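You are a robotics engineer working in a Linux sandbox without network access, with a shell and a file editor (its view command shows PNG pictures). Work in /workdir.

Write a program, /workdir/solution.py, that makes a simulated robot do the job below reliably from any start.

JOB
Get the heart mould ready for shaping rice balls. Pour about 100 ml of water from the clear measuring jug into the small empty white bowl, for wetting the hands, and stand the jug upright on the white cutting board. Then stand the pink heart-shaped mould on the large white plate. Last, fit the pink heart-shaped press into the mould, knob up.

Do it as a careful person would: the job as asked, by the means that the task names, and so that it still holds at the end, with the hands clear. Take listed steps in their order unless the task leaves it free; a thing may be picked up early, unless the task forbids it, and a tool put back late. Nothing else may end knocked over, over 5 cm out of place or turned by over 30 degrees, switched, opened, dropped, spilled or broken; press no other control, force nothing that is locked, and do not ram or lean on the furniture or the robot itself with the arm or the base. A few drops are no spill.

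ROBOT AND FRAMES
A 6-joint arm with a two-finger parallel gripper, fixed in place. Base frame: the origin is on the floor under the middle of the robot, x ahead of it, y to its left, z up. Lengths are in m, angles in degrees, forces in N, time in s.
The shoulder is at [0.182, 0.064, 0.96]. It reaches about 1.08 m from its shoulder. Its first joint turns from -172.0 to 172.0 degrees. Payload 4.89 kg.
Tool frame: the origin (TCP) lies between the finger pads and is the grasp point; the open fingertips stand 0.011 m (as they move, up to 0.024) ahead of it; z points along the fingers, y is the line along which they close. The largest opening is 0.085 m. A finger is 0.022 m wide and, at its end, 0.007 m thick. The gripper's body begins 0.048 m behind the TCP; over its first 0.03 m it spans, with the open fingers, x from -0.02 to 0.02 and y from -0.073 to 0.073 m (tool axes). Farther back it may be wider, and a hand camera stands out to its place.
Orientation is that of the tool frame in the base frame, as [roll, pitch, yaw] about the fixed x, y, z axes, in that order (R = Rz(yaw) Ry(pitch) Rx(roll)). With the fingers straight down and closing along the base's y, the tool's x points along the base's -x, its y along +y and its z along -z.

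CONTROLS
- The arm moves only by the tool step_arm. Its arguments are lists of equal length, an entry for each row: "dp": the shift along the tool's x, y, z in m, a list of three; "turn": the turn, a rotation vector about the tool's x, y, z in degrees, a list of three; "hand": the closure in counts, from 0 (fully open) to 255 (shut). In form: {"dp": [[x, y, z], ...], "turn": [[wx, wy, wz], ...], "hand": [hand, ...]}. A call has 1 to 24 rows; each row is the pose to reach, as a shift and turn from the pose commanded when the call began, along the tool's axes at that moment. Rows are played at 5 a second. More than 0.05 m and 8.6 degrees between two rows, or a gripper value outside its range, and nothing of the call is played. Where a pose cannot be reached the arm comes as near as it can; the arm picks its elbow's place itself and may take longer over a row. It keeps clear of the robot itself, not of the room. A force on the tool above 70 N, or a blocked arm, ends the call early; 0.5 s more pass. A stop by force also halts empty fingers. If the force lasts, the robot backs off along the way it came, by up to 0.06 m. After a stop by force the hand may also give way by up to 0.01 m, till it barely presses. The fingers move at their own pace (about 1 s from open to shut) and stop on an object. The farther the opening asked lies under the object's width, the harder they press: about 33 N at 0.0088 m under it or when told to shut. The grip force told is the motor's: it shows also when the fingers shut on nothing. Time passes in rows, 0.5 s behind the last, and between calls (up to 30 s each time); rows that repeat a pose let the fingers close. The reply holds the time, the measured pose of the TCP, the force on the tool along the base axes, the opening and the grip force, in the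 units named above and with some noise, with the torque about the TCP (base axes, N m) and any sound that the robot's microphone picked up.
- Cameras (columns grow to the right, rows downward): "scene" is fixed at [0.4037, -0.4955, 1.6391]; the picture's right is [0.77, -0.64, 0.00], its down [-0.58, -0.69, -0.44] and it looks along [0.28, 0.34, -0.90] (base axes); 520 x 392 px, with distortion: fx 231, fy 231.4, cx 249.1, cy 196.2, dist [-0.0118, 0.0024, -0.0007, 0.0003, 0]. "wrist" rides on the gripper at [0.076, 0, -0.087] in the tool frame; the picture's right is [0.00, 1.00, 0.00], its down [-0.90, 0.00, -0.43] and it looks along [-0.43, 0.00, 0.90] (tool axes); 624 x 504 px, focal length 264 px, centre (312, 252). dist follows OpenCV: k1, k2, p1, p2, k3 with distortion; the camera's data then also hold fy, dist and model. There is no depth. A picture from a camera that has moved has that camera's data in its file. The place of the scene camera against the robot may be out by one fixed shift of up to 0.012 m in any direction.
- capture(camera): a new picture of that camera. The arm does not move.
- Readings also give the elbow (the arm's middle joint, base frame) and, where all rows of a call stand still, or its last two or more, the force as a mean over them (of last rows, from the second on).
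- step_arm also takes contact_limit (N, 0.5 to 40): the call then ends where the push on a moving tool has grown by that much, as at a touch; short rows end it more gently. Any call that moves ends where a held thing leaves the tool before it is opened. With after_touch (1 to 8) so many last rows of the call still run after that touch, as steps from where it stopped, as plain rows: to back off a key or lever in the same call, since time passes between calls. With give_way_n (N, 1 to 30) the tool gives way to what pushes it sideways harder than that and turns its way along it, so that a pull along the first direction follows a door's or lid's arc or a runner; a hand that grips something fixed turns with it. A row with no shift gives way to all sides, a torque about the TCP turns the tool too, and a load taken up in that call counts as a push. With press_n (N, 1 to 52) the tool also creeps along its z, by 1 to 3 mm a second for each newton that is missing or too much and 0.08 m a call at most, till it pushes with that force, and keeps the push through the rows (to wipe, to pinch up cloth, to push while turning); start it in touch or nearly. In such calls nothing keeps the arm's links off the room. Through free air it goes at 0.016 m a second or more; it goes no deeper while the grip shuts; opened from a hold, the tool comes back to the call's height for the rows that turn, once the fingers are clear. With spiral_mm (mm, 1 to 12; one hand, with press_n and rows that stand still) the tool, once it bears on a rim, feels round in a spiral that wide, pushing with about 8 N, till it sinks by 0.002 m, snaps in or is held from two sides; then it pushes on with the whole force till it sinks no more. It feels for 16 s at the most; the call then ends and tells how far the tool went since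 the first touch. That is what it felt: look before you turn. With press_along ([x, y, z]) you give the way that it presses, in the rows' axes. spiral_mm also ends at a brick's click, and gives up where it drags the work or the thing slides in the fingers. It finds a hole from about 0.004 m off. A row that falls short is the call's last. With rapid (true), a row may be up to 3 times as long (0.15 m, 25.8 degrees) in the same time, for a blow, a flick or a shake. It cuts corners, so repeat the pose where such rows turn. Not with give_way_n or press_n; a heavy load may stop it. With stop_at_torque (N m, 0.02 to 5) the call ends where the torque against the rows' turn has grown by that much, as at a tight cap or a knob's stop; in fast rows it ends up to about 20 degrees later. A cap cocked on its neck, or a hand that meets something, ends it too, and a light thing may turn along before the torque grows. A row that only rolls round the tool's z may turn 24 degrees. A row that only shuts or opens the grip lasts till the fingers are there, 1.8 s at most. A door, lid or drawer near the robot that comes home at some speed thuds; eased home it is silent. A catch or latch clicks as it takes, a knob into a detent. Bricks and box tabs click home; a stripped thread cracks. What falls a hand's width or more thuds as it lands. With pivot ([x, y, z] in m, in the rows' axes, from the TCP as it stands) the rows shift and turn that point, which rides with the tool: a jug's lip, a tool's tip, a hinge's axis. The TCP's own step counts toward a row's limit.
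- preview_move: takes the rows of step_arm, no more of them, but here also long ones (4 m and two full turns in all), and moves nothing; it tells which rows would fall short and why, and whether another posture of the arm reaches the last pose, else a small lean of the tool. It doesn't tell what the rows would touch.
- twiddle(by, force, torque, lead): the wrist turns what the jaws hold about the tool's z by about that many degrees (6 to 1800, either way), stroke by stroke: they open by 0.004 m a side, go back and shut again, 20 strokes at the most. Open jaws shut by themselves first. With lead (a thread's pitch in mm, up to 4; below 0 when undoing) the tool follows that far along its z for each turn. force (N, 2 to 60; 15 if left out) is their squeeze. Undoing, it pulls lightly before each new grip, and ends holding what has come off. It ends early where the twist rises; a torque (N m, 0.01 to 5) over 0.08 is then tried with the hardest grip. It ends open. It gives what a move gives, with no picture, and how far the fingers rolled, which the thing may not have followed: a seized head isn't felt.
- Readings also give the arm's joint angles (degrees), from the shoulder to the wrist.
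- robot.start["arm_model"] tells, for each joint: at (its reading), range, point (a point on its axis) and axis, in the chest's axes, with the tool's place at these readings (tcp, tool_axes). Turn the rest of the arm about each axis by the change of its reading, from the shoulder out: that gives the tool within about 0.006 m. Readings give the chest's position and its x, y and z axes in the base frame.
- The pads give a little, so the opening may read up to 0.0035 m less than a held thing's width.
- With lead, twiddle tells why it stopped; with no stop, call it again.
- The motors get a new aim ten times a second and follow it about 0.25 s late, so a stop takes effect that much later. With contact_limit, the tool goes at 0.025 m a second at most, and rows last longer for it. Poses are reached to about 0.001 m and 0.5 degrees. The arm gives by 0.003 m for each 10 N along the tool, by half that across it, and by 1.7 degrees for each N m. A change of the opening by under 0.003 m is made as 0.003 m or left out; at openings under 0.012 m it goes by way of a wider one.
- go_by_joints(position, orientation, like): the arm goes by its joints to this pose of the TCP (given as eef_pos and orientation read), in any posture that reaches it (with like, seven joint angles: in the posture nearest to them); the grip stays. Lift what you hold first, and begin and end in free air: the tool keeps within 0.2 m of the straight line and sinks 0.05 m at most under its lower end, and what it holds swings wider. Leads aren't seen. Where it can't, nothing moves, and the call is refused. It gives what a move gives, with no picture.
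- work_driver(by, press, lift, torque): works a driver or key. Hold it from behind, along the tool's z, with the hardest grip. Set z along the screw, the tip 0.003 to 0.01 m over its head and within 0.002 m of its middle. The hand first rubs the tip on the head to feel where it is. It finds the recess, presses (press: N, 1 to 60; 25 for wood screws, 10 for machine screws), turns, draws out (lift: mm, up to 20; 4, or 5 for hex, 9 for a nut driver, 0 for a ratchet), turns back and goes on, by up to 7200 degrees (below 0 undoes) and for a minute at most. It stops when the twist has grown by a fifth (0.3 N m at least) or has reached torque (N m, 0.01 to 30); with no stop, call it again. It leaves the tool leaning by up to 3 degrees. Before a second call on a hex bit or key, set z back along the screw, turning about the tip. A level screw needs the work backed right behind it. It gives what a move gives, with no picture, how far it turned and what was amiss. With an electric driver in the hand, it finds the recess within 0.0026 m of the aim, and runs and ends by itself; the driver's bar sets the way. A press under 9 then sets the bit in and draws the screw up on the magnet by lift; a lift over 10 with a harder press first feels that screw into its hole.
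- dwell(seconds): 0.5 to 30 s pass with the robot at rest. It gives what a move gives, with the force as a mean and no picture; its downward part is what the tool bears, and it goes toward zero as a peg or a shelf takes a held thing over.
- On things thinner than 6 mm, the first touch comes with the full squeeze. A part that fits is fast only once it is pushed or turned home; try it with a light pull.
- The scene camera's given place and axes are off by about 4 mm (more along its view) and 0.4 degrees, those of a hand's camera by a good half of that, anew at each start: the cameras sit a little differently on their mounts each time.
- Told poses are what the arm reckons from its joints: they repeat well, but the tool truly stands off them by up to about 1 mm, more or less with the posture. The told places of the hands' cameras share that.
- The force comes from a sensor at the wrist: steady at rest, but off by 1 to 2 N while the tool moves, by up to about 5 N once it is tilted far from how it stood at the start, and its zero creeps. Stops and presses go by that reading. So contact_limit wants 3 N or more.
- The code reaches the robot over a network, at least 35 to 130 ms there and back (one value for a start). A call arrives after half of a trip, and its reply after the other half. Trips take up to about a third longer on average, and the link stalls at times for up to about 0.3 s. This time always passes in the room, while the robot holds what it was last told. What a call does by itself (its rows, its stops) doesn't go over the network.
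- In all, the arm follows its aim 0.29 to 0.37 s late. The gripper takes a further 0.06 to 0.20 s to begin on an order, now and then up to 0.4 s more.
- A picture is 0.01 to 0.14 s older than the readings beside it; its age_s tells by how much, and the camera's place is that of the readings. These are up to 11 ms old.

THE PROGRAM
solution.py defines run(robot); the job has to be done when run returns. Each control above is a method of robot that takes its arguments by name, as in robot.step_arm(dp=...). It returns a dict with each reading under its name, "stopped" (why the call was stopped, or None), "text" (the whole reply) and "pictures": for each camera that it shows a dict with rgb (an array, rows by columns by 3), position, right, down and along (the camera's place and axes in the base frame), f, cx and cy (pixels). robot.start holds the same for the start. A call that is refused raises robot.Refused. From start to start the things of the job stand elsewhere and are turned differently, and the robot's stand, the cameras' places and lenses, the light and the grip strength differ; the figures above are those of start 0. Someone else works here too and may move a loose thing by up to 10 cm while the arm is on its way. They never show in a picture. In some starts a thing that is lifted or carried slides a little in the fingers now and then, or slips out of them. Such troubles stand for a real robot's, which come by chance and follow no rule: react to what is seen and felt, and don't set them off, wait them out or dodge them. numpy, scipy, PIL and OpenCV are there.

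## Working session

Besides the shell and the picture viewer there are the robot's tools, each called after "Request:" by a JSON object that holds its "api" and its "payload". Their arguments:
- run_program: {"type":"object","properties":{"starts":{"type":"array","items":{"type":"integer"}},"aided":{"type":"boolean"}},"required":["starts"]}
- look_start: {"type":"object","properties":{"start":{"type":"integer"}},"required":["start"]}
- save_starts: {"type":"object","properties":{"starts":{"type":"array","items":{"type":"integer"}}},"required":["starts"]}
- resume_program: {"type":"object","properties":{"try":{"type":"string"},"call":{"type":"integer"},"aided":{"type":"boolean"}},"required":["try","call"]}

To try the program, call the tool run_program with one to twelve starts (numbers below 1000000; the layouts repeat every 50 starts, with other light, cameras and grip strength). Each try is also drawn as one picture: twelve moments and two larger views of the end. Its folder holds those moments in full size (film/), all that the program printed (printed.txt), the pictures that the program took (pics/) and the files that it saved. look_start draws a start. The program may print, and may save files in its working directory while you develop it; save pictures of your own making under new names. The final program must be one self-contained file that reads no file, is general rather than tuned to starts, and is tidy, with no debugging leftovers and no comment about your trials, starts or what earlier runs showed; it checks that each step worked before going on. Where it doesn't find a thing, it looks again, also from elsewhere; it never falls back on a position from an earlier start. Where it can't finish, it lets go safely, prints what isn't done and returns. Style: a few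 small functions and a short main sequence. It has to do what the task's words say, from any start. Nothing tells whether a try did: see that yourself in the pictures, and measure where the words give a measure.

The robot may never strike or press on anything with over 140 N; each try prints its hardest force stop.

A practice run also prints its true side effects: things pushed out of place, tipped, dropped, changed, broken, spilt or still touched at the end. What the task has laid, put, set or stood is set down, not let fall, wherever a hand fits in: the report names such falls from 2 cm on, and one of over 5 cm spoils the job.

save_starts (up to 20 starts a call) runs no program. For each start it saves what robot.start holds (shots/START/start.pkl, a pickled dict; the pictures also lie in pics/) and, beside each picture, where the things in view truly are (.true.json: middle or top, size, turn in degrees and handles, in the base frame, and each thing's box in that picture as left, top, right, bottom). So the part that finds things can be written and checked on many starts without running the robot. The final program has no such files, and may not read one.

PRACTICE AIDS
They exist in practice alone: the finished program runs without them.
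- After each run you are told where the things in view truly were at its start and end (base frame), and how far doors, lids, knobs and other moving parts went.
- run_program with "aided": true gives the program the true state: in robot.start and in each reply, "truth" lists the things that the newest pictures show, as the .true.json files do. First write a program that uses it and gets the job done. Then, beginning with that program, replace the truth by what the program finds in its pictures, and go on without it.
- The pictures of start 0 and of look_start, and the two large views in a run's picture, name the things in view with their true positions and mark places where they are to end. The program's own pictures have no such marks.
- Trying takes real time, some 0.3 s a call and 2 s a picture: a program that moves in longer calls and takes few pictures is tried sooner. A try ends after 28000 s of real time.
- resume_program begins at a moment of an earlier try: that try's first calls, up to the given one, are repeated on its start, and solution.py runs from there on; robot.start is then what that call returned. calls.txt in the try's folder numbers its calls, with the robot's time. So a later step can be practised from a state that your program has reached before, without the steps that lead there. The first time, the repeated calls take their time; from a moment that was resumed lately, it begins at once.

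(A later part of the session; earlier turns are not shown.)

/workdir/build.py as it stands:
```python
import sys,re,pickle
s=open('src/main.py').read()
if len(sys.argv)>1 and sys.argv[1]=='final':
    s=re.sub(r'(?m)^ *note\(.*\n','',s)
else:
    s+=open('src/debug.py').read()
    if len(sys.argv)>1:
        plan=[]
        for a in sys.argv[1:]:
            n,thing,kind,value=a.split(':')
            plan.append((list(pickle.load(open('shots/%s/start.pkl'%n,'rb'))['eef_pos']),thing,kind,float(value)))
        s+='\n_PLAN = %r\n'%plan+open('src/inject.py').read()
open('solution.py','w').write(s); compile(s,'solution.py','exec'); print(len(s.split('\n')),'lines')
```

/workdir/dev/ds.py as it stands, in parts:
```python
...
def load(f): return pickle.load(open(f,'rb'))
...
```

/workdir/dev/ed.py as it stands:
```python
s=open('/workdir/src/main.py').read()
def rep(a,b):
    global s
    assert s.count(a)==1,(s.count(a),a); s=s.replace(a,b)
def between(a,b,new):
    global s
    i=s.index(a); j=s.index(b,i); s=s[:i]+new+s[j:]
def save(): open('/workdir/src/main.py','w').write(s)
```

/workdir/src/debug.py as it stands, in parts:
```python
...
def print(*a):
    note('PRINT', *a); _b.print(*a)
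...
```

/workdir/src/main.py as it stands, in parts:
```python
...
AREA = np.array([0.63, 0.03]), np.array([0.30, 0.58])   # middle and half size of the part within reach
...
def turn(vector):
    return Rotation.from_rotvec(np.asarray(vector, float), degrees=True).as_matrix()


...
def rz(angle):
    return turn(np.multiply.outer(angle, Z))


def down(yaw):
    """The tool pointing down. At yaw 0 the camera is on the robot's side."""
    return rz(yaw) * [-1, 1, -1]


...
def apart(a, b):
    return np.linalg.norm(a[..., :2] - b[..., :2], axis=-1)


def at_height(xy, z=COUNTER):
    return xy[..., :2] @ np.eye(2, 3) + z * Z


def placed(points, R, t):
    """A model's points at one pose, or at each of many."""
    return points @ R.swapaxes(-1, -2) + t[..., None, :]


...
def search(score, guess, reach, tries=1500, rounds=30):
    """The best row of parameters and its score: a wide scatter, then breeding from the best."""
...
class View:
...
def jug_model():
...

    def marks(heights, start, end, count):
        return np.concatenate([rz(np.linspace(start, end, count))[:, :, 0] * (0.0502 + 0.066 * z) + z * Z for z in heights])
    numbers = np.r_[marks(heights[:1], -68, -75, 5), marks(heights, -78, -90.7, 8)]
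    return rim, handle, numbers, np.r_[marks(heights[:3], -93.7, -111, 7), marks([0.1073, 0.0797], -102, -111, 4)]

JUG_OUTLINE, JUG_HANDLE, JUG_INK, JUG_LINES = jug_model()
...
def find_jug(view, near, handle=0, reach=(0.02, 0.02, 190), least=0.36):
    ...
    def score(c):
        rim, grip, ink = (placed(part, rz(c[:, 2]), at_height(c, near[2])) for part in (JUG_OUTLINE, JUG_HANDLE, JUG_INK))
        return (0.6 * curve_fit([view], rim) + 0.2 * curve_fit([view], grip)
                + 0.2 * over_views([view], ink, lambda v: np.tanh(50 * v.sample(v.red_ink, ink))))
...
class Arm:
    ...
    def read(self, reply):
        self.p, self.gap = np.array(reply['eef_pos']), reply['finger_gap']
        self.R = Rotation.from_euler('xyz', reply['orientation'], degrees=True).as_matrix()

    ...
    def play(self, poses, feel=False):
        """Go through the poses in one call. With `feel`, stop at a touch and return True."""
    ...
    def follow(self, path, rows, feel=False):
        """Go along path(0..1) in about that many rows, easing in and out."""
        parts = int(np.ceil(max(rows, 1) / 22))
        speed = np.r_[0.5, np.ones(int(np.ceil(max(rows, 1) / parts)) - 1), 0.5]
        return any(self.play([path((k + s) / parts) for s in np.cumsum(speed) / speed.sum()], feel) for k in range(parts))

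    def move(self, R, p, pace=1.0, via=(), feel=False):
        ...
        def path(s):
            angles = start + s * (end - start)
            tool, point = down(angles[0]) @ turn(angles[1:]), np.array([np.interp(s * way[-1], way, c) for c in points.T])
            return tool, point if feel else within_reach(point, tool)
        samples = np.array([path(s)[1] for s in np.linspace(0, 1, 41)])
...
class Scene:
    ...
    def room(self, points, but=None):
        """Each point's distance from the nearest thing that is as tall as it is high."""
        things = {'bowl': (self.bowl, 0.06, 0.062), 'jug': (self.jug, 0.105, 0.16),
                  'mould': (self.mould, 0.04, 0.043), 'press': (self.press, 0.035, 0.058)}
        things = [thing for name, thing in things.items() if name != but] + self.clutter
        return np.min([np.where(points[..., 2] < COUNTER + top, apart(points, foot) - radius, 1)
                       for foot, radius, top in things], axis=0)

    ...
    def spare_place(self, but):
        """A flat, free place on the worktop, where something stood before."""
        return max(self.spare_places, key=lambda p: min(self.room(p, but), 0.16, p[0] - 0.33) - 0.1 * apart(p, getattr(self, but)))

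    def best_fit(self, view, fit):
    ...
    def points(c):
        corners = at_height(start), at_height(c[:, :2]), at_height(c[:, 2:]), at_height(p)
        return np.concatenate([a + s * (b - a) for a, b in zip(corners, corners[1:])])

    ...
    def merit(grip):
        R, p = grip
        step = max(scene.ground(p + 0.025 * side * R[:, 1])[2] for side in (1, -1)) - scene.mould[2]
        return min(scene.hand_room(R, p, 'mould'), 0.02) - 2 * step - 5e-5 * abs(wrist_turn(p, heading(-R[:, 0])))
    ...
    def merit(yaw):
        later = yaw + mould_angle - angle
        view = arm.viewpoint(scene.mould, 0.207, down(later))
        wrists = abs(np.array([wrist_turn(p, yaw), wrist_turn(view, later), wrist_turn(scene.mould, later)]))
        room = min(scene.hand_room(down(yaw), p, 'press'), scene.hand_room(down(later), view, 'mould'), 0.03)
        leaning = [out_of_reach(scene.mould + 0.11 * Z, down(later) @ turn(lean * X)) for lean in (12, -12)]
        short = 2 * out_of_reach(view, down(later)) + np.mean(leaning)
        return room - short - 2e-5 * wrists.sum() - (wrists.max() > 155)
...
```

Request:
{"api": "run_program", "payload": {"starts": [4,7,11,12,14,26], "aided": true}}

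```text
start 4: the program ran to its end; ended at 434 s after 242 calls; force stops 0; side effects: none; picture: runs/023_start4/film.png
truly, at the start (base frame, m): measuring jug middle [0.456, -0.266, 0.972], turned -138.0 degrees; small rice bowl middle [0.483, -0.054, 0.93], turned 125.0 degrees; board top [0.765, 0.08, 0.911], turned -88.0 degrees; heart rice mould middle [0.396, 0.262, 0.918], turned -120.0 degrees; serving plate top [0.725, -0.359, 0.906], turned 80.0 degrees; heart rice press middle [0.575, 0.202, 0.928], turned -11.0 degrees; heart mould top [0.397, 0.262, 0.9], turned -120.0 degrees; white board middle [0.765, 0.08, 0.905], turned -88.0 degrees
truly, at the end (base frame, m): measuring jug middle [0.772, 0.063, 0.983], turned -60.0 degrees; small rice bowl middle [0.483, -0.054, 0.93], turned 125.0 degrees; board top [0.765, 0.08, 0.911], turned -88.0 degrees; heart rice mould middle [0.725, -0.361, 0.924], turned -161.0 degrees; heart rice press middle [0.733, -0.354, 0.97], turned -162.0 degrees; serving plate middle [0.725, -0.359, 0.91], turned 80.0 degrees; lunch box catch middle [0.923, -0.32, 0.944], turned to 0.0 degrees (shut 0.0, open 100.0); lunch box lid middle [0.997, -0.315, 0.967], turned to -0.0 degrees (shut 0.0, open 105.0); dip dish middle [0.88, -0.195, 0.913], turned -90.0 degrees; lunch box middle [1.0, -0.315, 0.921], turned -86.0 degrees; right unit drawer middle [0.577, -0.2, 0.78], slid to 0.0 (shut 0.0, open 0.475)
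truly, parts that move: right unit drawer slides from 0 (shut) to 475 (open) mm: 0 at the start, 0 to 0 on the way, 0 at the end; right middle cupboard door turns from 0 (shut) to 108 (open) degrees: 0 at the start, 0 to 0 on the way, 0 at the end; lunch box catch turns from 0 (shut) to 100 (open) degrees: 0 at the start, 0 to 0 on the way, 0 at the end; lunch box lid turns from 0 (shut) to 105 (open) degrees: -0 at the start, -0 to -0 on the way, -0 at the end
fit_press: what was held slipped
fit_press: the mould is not to be seen
fit_press: the mould is not to be seen
fit_press: the mould is not to be seen
fit_press: the fingers missed it
fit_press: the mould is not to be seen
fit_press: the mould is not to be seen
fit_press: the mould is not to be seen
Not done: the press in the mould

start 7: the program ran to its end; ended at 292 s after 161 calls; force stops 0; side effects: none; picture: runs/023_start7/film.png
truly, at the start (base frame, m): measuring jug middle [0.457, -0.427, 0.972], turned 1.0 degrees; small rice bowl middle [0.486, -0.164, 0.93], turned 103.0 degrees; board top [0.815, 0.03, 0.911], turned -88.0 degrees; heart rice mould middle [0.6, -0.017, 0.918], turned -99.0 degrees; serving plate top [0.705, -0.312, 0.906], turned -97.0 degrees; heart rice press middle [0.577, 0.279, 0.928], turned -28.0 degrees; heart mould top [0.601, -0.017, 0.9], turned -99.0 degrees
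truly, at the end (base frame, m): measuring jug middle [0.823, 0.018, 0.983], turned -60.0 degrees; small rice bowl middle [0.486, -0.164, 0.93], turned 104.0 degrees; heart rice mould middle [0.705, -0.317, 0.924], turned -73.0 degrees; serving plate top [0.705, -0.312, 0.906], turned -97.0 degrees; heart rice press middle [0.706, -0.316, 0.934], turned -73.0 degrees; heart mould top [0.705, -0.317, 0.906], turned -73.0 degrees; serving plate middle [0.705, -0.312, 0.91], turned -97.0 degrees; lunch box catch middle [0.973, -0.37, 0.944], turned to 0.0 degrees (shut 0.0, open 100.0); dip dish middle [0.93, -0.245, 0.913], turned -90.0 degrees; lunch box lid middle [1.047, -0.365, 0.967], turned to -0.0 degrees (shut 0.0, open 105.0); lunch box middle [1.05, -0.365, 0.921], turned -86.0 degrees; right unit drawer middle [0.627, -0.25, 0.78], slid to 0.0 (shut 0.0, open 0.475); nori strip middle [1.048, -0.185, 0.905], its own corners [[1.0, -0.169, 0.904], [1.0, -0.201, 0.904], [1.095, -0.201, 0.904], [1.095, -0.169, 0.904]], 100% lying open; nori strip middle [1.05, -0.135, 0.905], its own corners [[1.004, -0.114, 0.904], [1.001, -0.147, 0.904], [1.096, -0.156, 0.904], [1.099, -0.123, 0.904]], 100% lying open; nori tray middle [1.05, -0.135, 0.906], turned -93.0 degrees; white board middle [0.815, 0.03, 0.905], turned -88.0 degrees
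truly, parts that move: right unit drawer slides from 0 (shut) to 475 (open) mm: 0 at the start, 0 to 0 on the way, 0 at the end; lunch box catch turns from 0 (shut) to 100 (open) degrees: 0 at the start, 0 to 0 on the way, 0 at the end; lunch box lid turns from 0 (shut) to 105 (open) degrees: -0 at the start, -0 to -0 on the way, -0 at the end
fit_press: what was held slipped
fit_press: what was held slipped
Done, with about 102 ml in the bowl.

start 11: the program ran to its end; ended at 282 s after 145 calls; force stops 0; side effects: none; picture: runs/023_start11/film.png
truly, at the start (base frame, m): measuring jug middle [0.446, -0.312, 0.972], turned -105.0 degrees; small rice bowl middle [0.5, 0.058, 0.93], turned -125.0 degrees; board top [0.815, 0.13, 0.911], turned -88.0 degrees; heart rice mould middle [0.436, 0.32, 0.918], turned 75.0 degrees; serving plate top [0.777, -0.198, 0.906], turned 2.0 degrees; heart rice press middle [0.564, 0.409, 0.928], turned -136.0 degrees; heart mould top [0.435, 0.32, 0.9], turned 75.0 degrees
truly, at the end (base frame, m): measuring jug middle [0.824, 0.117, 0.983], turned -60.0 degrees; small rice bowl middle [0.5, 0.058, 0.93], turned -125.0 degrees; board top [0.815, 0.13, 0.911], turned -89.0 degrees; heart rice mould middle [0.776, -0.197, 0.924], turned 32.0 degrees; serving plate top [0.777, -0.198, 0.906], turned 2.0 degrees; heart rice press middle [0.775, -0.197, 0.934], turned 32.0 degrees; heart mould top [0.776, -0.197, 0.906], turned 32.0 degrees; serving plate middle [0.777, -0.198, 0.91], turned 2.0 degrees; lunch box catch middle [0.973, -0.27, 0.944], turned to 0.0 degrees (shut 0.0, open 100.0); dip dish middle [0.93, -0.145, 0.913], turned -90.0 degrees; lunch box lid middle [1.047, -0.265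, 0.967], turned to -0.0 degrees (shut 0.0, open 105.0); lunch box middle [1.05, -0.265, 0.921], turned -86.0 degrees; nori strip middle [1.048, -0.085, 0.905], its own corners [[1.0, -0.069, 0.904], [1.0, -0.101, 0.904], [1.095, -0.101, 0.904], [1.095, -0.069, 0.904]], 100% lying open; nori strip middle [1.05, -0.035, 0.905], its own corners [[1.004, -0.014, 0.904], [1.001, -0.047, 0.904], [1.096, -0.056, 0.904], [1.099, -0.023, 0.904]], 100% lying open; nori tray middle [1.05, -0.035, 0.906], turned -93.0 degrees; right unit drawer middle [0.627, -0.15, 0.78], slid to 0.0 (shut 0.0, open 0.475)
truly, parts that move: right unit drawer slides from 0 (shut) to 475 (open) mm: 0 at the start, 0 to 0 on the way, 0 at the end; right middle cupboard door turns from 0 (shut) to 108 (open) degrees: 0 at the start, 0 to 0 on the way, 0 at the end; lunch box catch turns from 0 (shut) to 100 (open) degrees: 0 at the start, 0 to 0 on the way, 0 at the end; lunch box lid turns from 0 (shut) to 105 (open) degrees: -0 at the start, -0 to -0 on the way, -0 at the end
pour_water: the jug has slid too far in the fingers
fit_press: it has moved, or something is in the way
fit_press: what was held slipped
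Done, with about 100 ml in the bowl.

start 12: the program ran to its end; ended at 192 s after 109 calls; force stops 0; side effects: none; picture: runs/023_start12/film.png
truly, at the start (base frame, m): measuring jug middle [0.495, -0.267, 0.972], turned -173.0 degrees; small rice bowl middle [0.474, -0.059, 0.93], turned 6.0 degrees; board top [0.815, 0.08, 0.911], turned -89.0 degrees; heart rice mould middle [0.439, 0.092, 0.918], turned 41.0 degrees; serving plate top [0.73, -0.26, 0.906], turned -89.0 degrees; heart rice press middle [0.495, 0.239, 0.928], turned 144.0 degrees; heart mould top [0.438, 0.093, 0.9], turned 41.0 degrees
truly, at the end (base frame, m): measuring jug middle [0.823, 0.067, 0.983], turned -60.0 degrees; small rice bowl middle [0.474, -0.059, 0.93], turned 6.0 degrees; board top [0.815, 0.08, 0.911], turned -89.0 degrees; heart rice mould middle [0.729, -0.258, 0.924], turned 26.0 degrees; serving plate top [0.73, -0.26, 0.906], turned -89.0 degrees; heart rice press middle [0.728, -0.258, 0.934], turned 27.0 degrees; heart mould top [0.728, -0.258, 0.906], turned 26.0 degrees; serving plate middle [0.73, -0.26, 0.91], turned -89.0 degrees; lunch box catch middle [0.973, -0.321, 0.944], turned to 0.0 degrees (shut 0.0, open 100.0); dip dish middle [0.93, -0.195, 0.913], turned -90.0 degrees; lunch box lid middle [1.047, -0.315, 0.967], turned to -0.0 degrees (shut 0.0, open 105.0); lunch box middle [1.05, -0.315, 0.921], turned -86.0 degrees; nori strip middle [1.048, -0.135, 0.905], its own corners [[1.0, -0.119, 0.904], [1.0, -0.152, 0.904], [1.095, -0.152, 0.904], [1.095, -0.119, 0.904]], 100% lying open; nori strip middle [1.05, -0.085, 0.905], its own corners [[1.004, -0.065, 0.904], [1.001, -0.097, 0.904], [1.096, -0.106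, 0.904], [1.099, -0.073, 0.904]], 100% lying open; right unit drawer middle [0.627, -0.2, 0.78], slid to 0.0 (shut 0.0, open 0.475); nori tray middle [1.05, -0.085, 0.906], turned -93.0 degrees
truly, parts that move: right unit drawer slides from 0 (shut) to 475 (open) mm: 0 at the start, 0 to 0 on the way, 0 at the end; lunch box catch turns from 0 (shut) to 100 (open) degrees: 0 at the start, 0 to 0 on the way, 0 at the end; lunch box lid turns from 0 (shut) to 105 (open) degrees: -0 at the start, -0 to -0 on the way, -0 at the end
fit_press: what was held slipped
Done, with about 94 ml in the bowl.

start 14: the program ran to its end; ended at 290 s after 175 calls; force stops 0; side effects: none; picture: runs/023_start14/film.png
truly, at the start (base frame, m): measuring jug middle [0.504, -0.2, 0.972], turned 67.0 degrees; small rice bowl middle [0.434, 0.154, 0.93], turned 90.0 degrees; board top [0.815, 0.13, 0.911], turned -89.0 degrees; heart rice mould middle [0.429, 0.03, 0.918], turned -169.0 degrees; serving plate top [0.755, -0.261, 0.906], turned 2.0 degrees; heart rice press middle [0.535, 0.43, 0.928], turned -83.0 degrees; heart mould top [0.429, 0.029, 0.9], turned -169.0 degrees
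truly, at the end (base frame, m): measuring jug middle [0.823, 0.119, 0.983], turned -60.0 degrees; small rice bowl middle [0.434, 0.154, 0.93], turned 90.0 degrees; board top [0.815, 0.13, 0.911], turned -89.0 degrees; heart rice mould middle [0.755, -0.262, 0.924], turned 112.0 degrees; serving plate top [0.755, -0.261, 0.906], turned 2.0 degrees; heart rice press middle [0.763, -0.249, 0.943], turned 113.0 degrees; heart mould top [0.754, -0.262, 0.906], turned 112.0 degrees; serving plate middle [0.755, -0.261, 0.91], turned 2.0 degrees; lunch box catch middle [0.973, -0.271, 0.944], turned to 0.0 degrees (shut 0.0, open 100.0); dip dish middle [0.93, -0.145, 0.913], turned -90.0 degrees; lunch box lid middle [1.047, -0.265, 0.967], turned to -0.0 degrees (shut 0.0, open 105.0); right unit drawer middle [0.627, -0.15, 0.78], slid to 0.0 (shut 0.0, open 0.475); lunch box middle [1.05, -0.265, 0.921], turned -86.0 degrees; nori strip middle [1.048, -0.085, 0.905], its own corners [[1.0, -0.069, 0.904], [1.0, -0.102, 0.904], [1.095, -0.102, 0.904], [1.095, -0.069, 0.904]], 100% lying open; nori strip middle [1.05, -0.035, 0.905], its own corners [[1.004, -0.015, 0.904], [1.001, -0.047, 0.904], [1.096, -0.056, 0.904], [1.099, -0.023, 0.904]], 100% lying open; nori tray middle [1.05, -0.035, 0.906], turned -93.0 degrees
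truly, parts that move: right unit drawer slides from 0 (shut) to 475 (open) mm: 0 at the start, 0 to 0 on the way, 0 at the end; lunch box catch turns from 0 (shut) to 100 (open) degrees: 0 at the start, 0 to 0 on the way, 0 at the end; lunch box lid turns from 0 (shut) to 105 (open) degrees: -0 at the start, -0 to -0 on the way, -0 at the end
fit_press: what was held slipped
fit_press: the fingers missed it
fit_press: the fingers missed it
fit_press: the fingers missed it
fit_press: the fingers missed it
fit_press: the fingers missed it
fit_press: the fingers missed it
fit_press: the fingers missed it
Not done: the press in the mould

start 26: the program ran to its end; ended at 211 s after 113 calls; force stops 0; side effects: none; picture: runs/023_start26/film.png
truly, at the start (base frame, m): measuring jug middle [0.526, -0.239, 0.972], turned 108.0 degrees; small rice bowl middle [0.423, 0.009, 0.93], turned 76.0 degrees; board top [0.765, 0.08, 0.911], turned -88.0 degrees; heart rice mould middle [0.467, 0.194, 0.918], turned 95.0 degrees; serving plate top [0.798, -0.367, 0.906], turned -99.0 degrees; heart rice press middle [0.397, 0.383, 0.928], turned 122.0 degrees; heart mould top [0.466, 0.194, 0.9], turned 95.0 degrees; triangle rice press middle [0.687, 0.36, 0.928], turned -90.0 degrees
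truly, at the end (base frame, m): small rice bowl middle [0.423, 0.009, 0.93], turned 76.0 degrees; heart rice mould middle [0.801, -0.362, 0.924], turned 21.0 degrees; serving plate top [0.798, -0.367, 0.906], turned -99.0 degrees; heart rice press middle [0.8, -0.363, 0.934], turned 21.0 degrees; heart mould top [0.8, -0.361, 0.906], turned 21.0 degrees; serving plate middle [0.798, -0.367, 0.91], turned -99.0 degrees; lunch box catch middle [0.923, -0.32, 0.944], turned to 0.0 degrees (shut 0.0, open 100.0); lunch box lid middle [0.997, -0.315, 0.967], turned to -0.0 degrees (shut 0.0, open 105.0); dip dish middle [0.88, -0.195, 0.913], turned -90.0 degrees; lunch box middle [1.0, -0.315, 0.921], turned -86.0 degrees; nori strip middle [0.998, -0.135, 0.905], its own corners [[0.95, -0.119, 0.904], [0.95, -0.151, 0.904], [1.045, -0.151, 0.904], [1.045, -0.119, 0.904]], 100% lying open; right unit drawer middle [0.577, -0.2, 0.78], slid to 0.0 (shut 0.0, open 0.475)
truly, parts that move: lunch box catch turns from 0 (shut) to 100 (open) degrees: 0 at the start, 0 to 0 on the way, 0 at the end; right unit drawer slides from 0 (shut) to 475 (open) mm: 0 at the start, 0 to 0 on the way, 0 at the end; lunch box lid turns from 0 (shut) to 105 (open) degrees: -0 at the start, -0 to -0 on the way, -0 at the end
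fit_press: what was held slipped
Done, with about 94 ml in the bowl.
```

```bash
cd /workdir; for s in 4 14 7; do echo "== $s"; sed -n '/INJECT/,$p' runs/023_start$s/log.txt | grep -v "rim 0\|mould floor\|STEP\|in place\|route" | cut -c1-140 | head -14; done; grep -h " right " runs/023_start{11,12,26}/log.txt; python - <<'E'
import pickle,re
for s in (14,):
    run='runs/023_start%d'%s; n=int(re.search(r' p(\d+) INJECT',open(run+'/log.txt').read())[1])
    print(pickle.load(open(run+'/d_%02d.pkl'%(n+1),'rb'))['all']['heart rice press'])
E
```

```text
== 4
 162.2 c86 p30 INJECT rim
 169.2 c89 p30 PRINT fit_press: what was held slipped
 176.7 c94 p31 best [ 0.7328 -0.364   0.906 ] -44.001 0.538
 180.3 c96 p32 best [ 0.7306 -0.3482  0.906 ] -162.641 0.615
 185.8 c98 p33 best None 0 0
 188.4 c100 p34 best None 0 0
 191.3 c102 p35 best [ 0.7342 -0.3593  0.906 ] -163.784 0.916
 195.1 c104 p36 best [ 0.7255 -0.3598  0.906 ] -160.795 0.669
 200.9 c106 p37 best None 0 0
 203.6 c108 p38 best None 0 0
 206.2 c110 p39 best [ 0.7329 -0.3594  0.906 ] -163.539 0.965
 210.1 c112 p40 best [ 0.7334 -0.368   0.906 ] 67.573 0.679
 210.1 c112 p40 PRINT fit_press: the mould is not to be seen
 217.1 c117 p41 best [ 0.7329 -0.3638  0.906 ] -43.973 0.511
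== 14
 157.3 c86 p30 INJECT rim
 164.1 c89 p30 PRINT fit_press: what was held slipped
 171.0 c94 p31 best [ 0.7566 -0.2614  0.906 ] 111.638 0.950
 171.0 c94 p31 knob [-0.0163  0.0123  0.083 ] 0.918
 171.0 c94 p31 right [ 0.7403 -0.249   0.989 ] 142.926 14.244 14.244
 180.0 c100 p33 gap 0.000
 180.0 c100 p33 PRINT fit_press: the fingers missed it
 188.7 c106 p34 best [ 0.7568 -0.2612  0.906 ] 111.276 0.951
 188.7 c106 p34 knob [-0.0162  0.0122  0.083 ] 0.911
 188.7 c106 p34 right [ 0.7406 -0.249   0.989 ] 143.061 14.127 14.127
 197.8 c112 p36 gap 0.000
 197.8 c112 p36 PRINT fit_press: the fingers missed it
 206.6 c118 p37 best [ 0.7567 -0.2612  0.906 ] 111.320 0.939
 206.6 c118 p37 knob [-0.0157  0.0124  0.083 ] 0.886
== 7
 185.1 c102 p34 INJECT rim
 192.2 c105 p34 PRINT fit_press: what was held slipped
 200.4 c110 p35 best [ 0.7068 -0.3157  0.906 ] -73.226 1.000
 203.8 c112 p36 best [ 0.6328 -0.0225  0.9   ] -139.227 0.380
 203.8 c112 p36 best [ 0.6282 -0.0348  0.9   ] -42.718 0.645
 203.8 c112 p36 best [ 0.6601 -0.0341  0.9125] 1.593 0.849
 206.0 c114 p37 best [ 0.5889 -0.0192  0.9   ] 141.254 0.363
 206.0 c114 p37 best [ 0.6292 -0.028   0.9   ] -44.347 0.443
 206.0 c114 p37 best [ 0.6577 -0.0369  0.9125] -3.415 0.851
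 206.0 c114 p37 right [ 0.6577 -0.0369  0.9125] -3.415 105 0
 214.9 c120 p39 gap 0.026
 223.8 c124 p39   stopped stopped in row 15: the force on the tool changed b [0.5983, -0.0173, 0.9271] [0.2, -1.0, 1.6] 0.026
 223.8 c124 p39 set down [ 0.0001 -0.     -0.0042]
 230.3 c129 p40 best [ 0.532  -0.0003  0.9   ] 142.390 0.351
{'name': 'heart rice press', 'centre': [0.763, -0.249, 0.943], 'size': [0.074, 0.066, 0.056], 'yaw': 113.0, 'tilt': 51, 'foot_top_z': [0.887, 0.998]}
```

```bash
cd /workdir && for f in runs/01[6-9]*/log.txt runs/02*/log.txt; do awk -v f=$f '/ gap /{g=$1} /STEP/{s=$NF} /INJECT/{exit} /left the tool/{printf "%s %s %.1f s after grip %s %s %s\n", f, s, $1-g, $(NF-6),$(NF-5),$(NF-4)}' $f; done; awk 'length>120' src/main.py | wc -l; python -m pyflakes src/main.py 2>/dev/null | grep -v "'note'"
```

```text
runs/016_start9/log.txt pour_water 2.1 s after grip [0.4341, -0.3429, 1.0981]
runs/016_start9/log.txt fit_press 4.5 s after grip [0.6002, 0.2002, 0.9986]
runs/017_start5/log.txt pour_water 49.9 s after grip [0.2681, -0.1253, 1.1105]
runs/017_start55/log.txt pour_water 1.9 s after grip [0.3927, -0.3122, 1.085]
runs/017_start55/log.txt pour_water 2.3 s after grip [0.3945, -0.3182, 1.0979]
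runs/019_start28/log.txt pour_water 2.2 s after grip [0.5215, -0.2195, 1.11]
runs/020_start21/log.txt fit_press 3.2 s after grip [0.5249, 0.2024, 0.999]
runs/020_start28/log.txt stand_mould 1.5 s after grip [0.4628, 0.122, 0.9752]
runs/023_start7/log.txt fit_press 4.6 s after grip [0.6286, 0.0063, 1.0001]
5
```

```bash
cd /workdir && awk 'length>120{print FILENAME":"NR": "length}' src/main.py | tr '\n' ' '; sed -n '/^def take(arm/,$p' src/main.py | sed -n '1,75p'
```

```text
src/main.py:255: 124 src/main.py:281: 122 src/main.py:489: 122 src/main.py:499: 122 src/main.py:600: 131 def take(arm, thing, R, p, held, in_place):
    """Come down on a thing, grip it if it is still in place, and lift it. Returns the view from just above it."""
    grip = GRIPS[thing]
    arm.opening = grip.opening
    arm.travel(R, p + grip.approach * Z)
    view = arm.look()
    if not in_place(view) or arm.move(R, p, feel=True) or not in_place(arm.look()):
        raise Setback('it has moved, or something is in the way')
    arm.fingers(0)
    note('gap', arm.gap)
    if not grip.gaps[0] < arm.gap < grip.gaps[1]:
        raise Setback('the fingers missed it')
    arm.thing, arm.held, arm.least_gap = thing, (R.T @ held[0], R.T @ (held[1] - p)), 0.75 * arm.gap - 0.001
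    arm.move(R, at_height(p, max(grip.carry_height, p[2] + 0.03)), 0.3)
    return view


def heart_in_place(model, R, foot):
    def check(view):
        fit = heart_fit(view, model, R[None], foot[None], 6)[0]
        note('in place', fit)
        return fit > 0.55
    return check


def carry(arm, scene, R, p):
    """Carry the mould or the press low over the worktop and round the other things."""
    start, p, grip, s = arm.p, within_reach(p, R), GRIPS[arm.thing], np.linspace(0, 1, 12)[:, None, None]

    def points(c):
        corners = at_height(start), at_height(c[:, :2]), at_height(c[:, 2:]), at_height(p)
        return np.concatenate([a + s * (b - a) for a, b in zip(corners, corners[1:])])

    def score(c):
        way = points(c)
        between = np.minimum(apart(way[1:], start), apart(way[1:], p)) / 0.1
        squeeze = (0.09 - scene.room(way[1:], arm.thing)).clip(0) / 0.03 * between.clip(0, 1)
        return -(apart(way[1:], way[:-1]) * (1 + squeeze ** 3)).sum(0)
    route, _ = search(score, [0.6, 0.03, 0.6, 0.03], [0.2, 0.52, 0.2, 0.52], 3000)
    way = points(route[None])[:, 0]
    tight = way[(scene.room(way, arm.thing) < grip.extent) & (apart(way, p) > 0.08)]
    note('route', route, scene.room(way, arm.thing).min(), len(tight))
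    heights = [np.interp(apart(way, end), [0.16, 0.24], [end[2], grip.carry_height]) for end in (start, p)]
    heights.append(grip.carry_height + 0.05 * (apart(way[:, None], tight) < 0.05).any(1))
    way[:, 2] = np.max(heights, axis=0)
    try:
        arm.move(R, p, 0.65, via=way[:-1])
    finally:
        setattr(scene, arm.thing, scene.ground(arm.p))


def set_down(arm, R, p):
    """Lower the held thing until it bears on something, about at this pose of the tool, and let go."""
    arm.move(R, p + 0.04 * Z, 0.5)
    touched = arm.move(R, p - 0.02 * Z, 0.08, feel=True)
    note('set down', arm.p - p)
    if not touched:
        raise Setback('it met no support')
    arm.release()


def let_go(arm, scene):
    """Put back whatever the hand still holds, and clear the hand."""
    arm.read(arm.robot.dwell(seconds=1))
    if arm.held and arm.gap > arm.least_gap:
        R = down(bearing(arm.p))
        if arm.thing == 'jug':
            scene.jug = scene.spare_places[0]
            R, p = arm.holding_at(rz(bearing(scene.jug) - 140), scene.jug)
            arm.move(R, at_height(arm.p, p[2] + 0.1), 0.5)
            arm.move(R, p + 0.1 * Z, 0.6)
        else:
            p = scene.spare_place(arm.thing) - R @ arm.held[1]
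            arm.move(arm.R, at_height(arm.p, GRIPS[arm.thing].carry_height + 0.025), 0.5)
            carry(arm, scene, R, p + 0.04 * Z)
```

```bash
cd /workdir && cat > dev/e8.py <<'E'
import sys; sys.path.insert(0,'dev')
from ed import *
rep('''    def marks(heights, start, end, count):
        return np.concatenate([rz(np.linspace(start, end, count))[:, :, 0] * (0.0502 + 0.066 * z) + z * Z for z in heights])
''','''    def marks(heights, start, end, count):
        outward = rz(np.linspace(start, end, count))[:, :, 0]
        return np.concatenate([outward * (0.0502 + 0.066 * z) + z * Z for z in heights])
''')
rep('''        rim, grip, ink = (placed(part, rz(c[:, 2]), at_height(c, near[2])) for part in (JUG_OUTLINE, JUG_HANDLE, JUG_INK))
''','''        R, foot = rz(c[:, 2]), at_height(c, near[2])
        rim, grip, ink = (placed(part, R, foot) for part in (JUG_OUTLINE, JUG_HANDLE, JUG_INK))
''')
rep('''        return any(self.play([path((k + s) / parts) for s in np.cumsum(speed) / speed.sum()], feel) for k in range(parts))
''','''        shares = np.cumsum(speed) / speed.sum()
        return any(self.play([path((k + s) / parts) for s in shares], feel) for k in range(parts))
''')
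rep('''            tool, point = down(angles[0]) @ turn(angles[1:]), np.array([np.interp(s * way[-1], way, c) for c in points.T])
''','''            tool = down(angles[0]) @ turn(angles[1:])
            point = np.array([np.interp(s * way[-1], way, c) for c in points.T])
''')
rep('''        return max(self.spare_places, key=lambda p: min(self.room(p, but), 0.16, p[0] - 0.33) - 0.1 * apart(p, getattr(self, but)))
''','''        def merit(p):
            return min(self.room(p, but), 0.16, p[0] - AREA[0][0] + AREA[1][0]) - 0.1 * apart(p, getattr(self, but))
        return max(self.spare_places, key=merit)
''')
save()
E
python dev/e8.py; python build.py
```

```text
1036 lines
```

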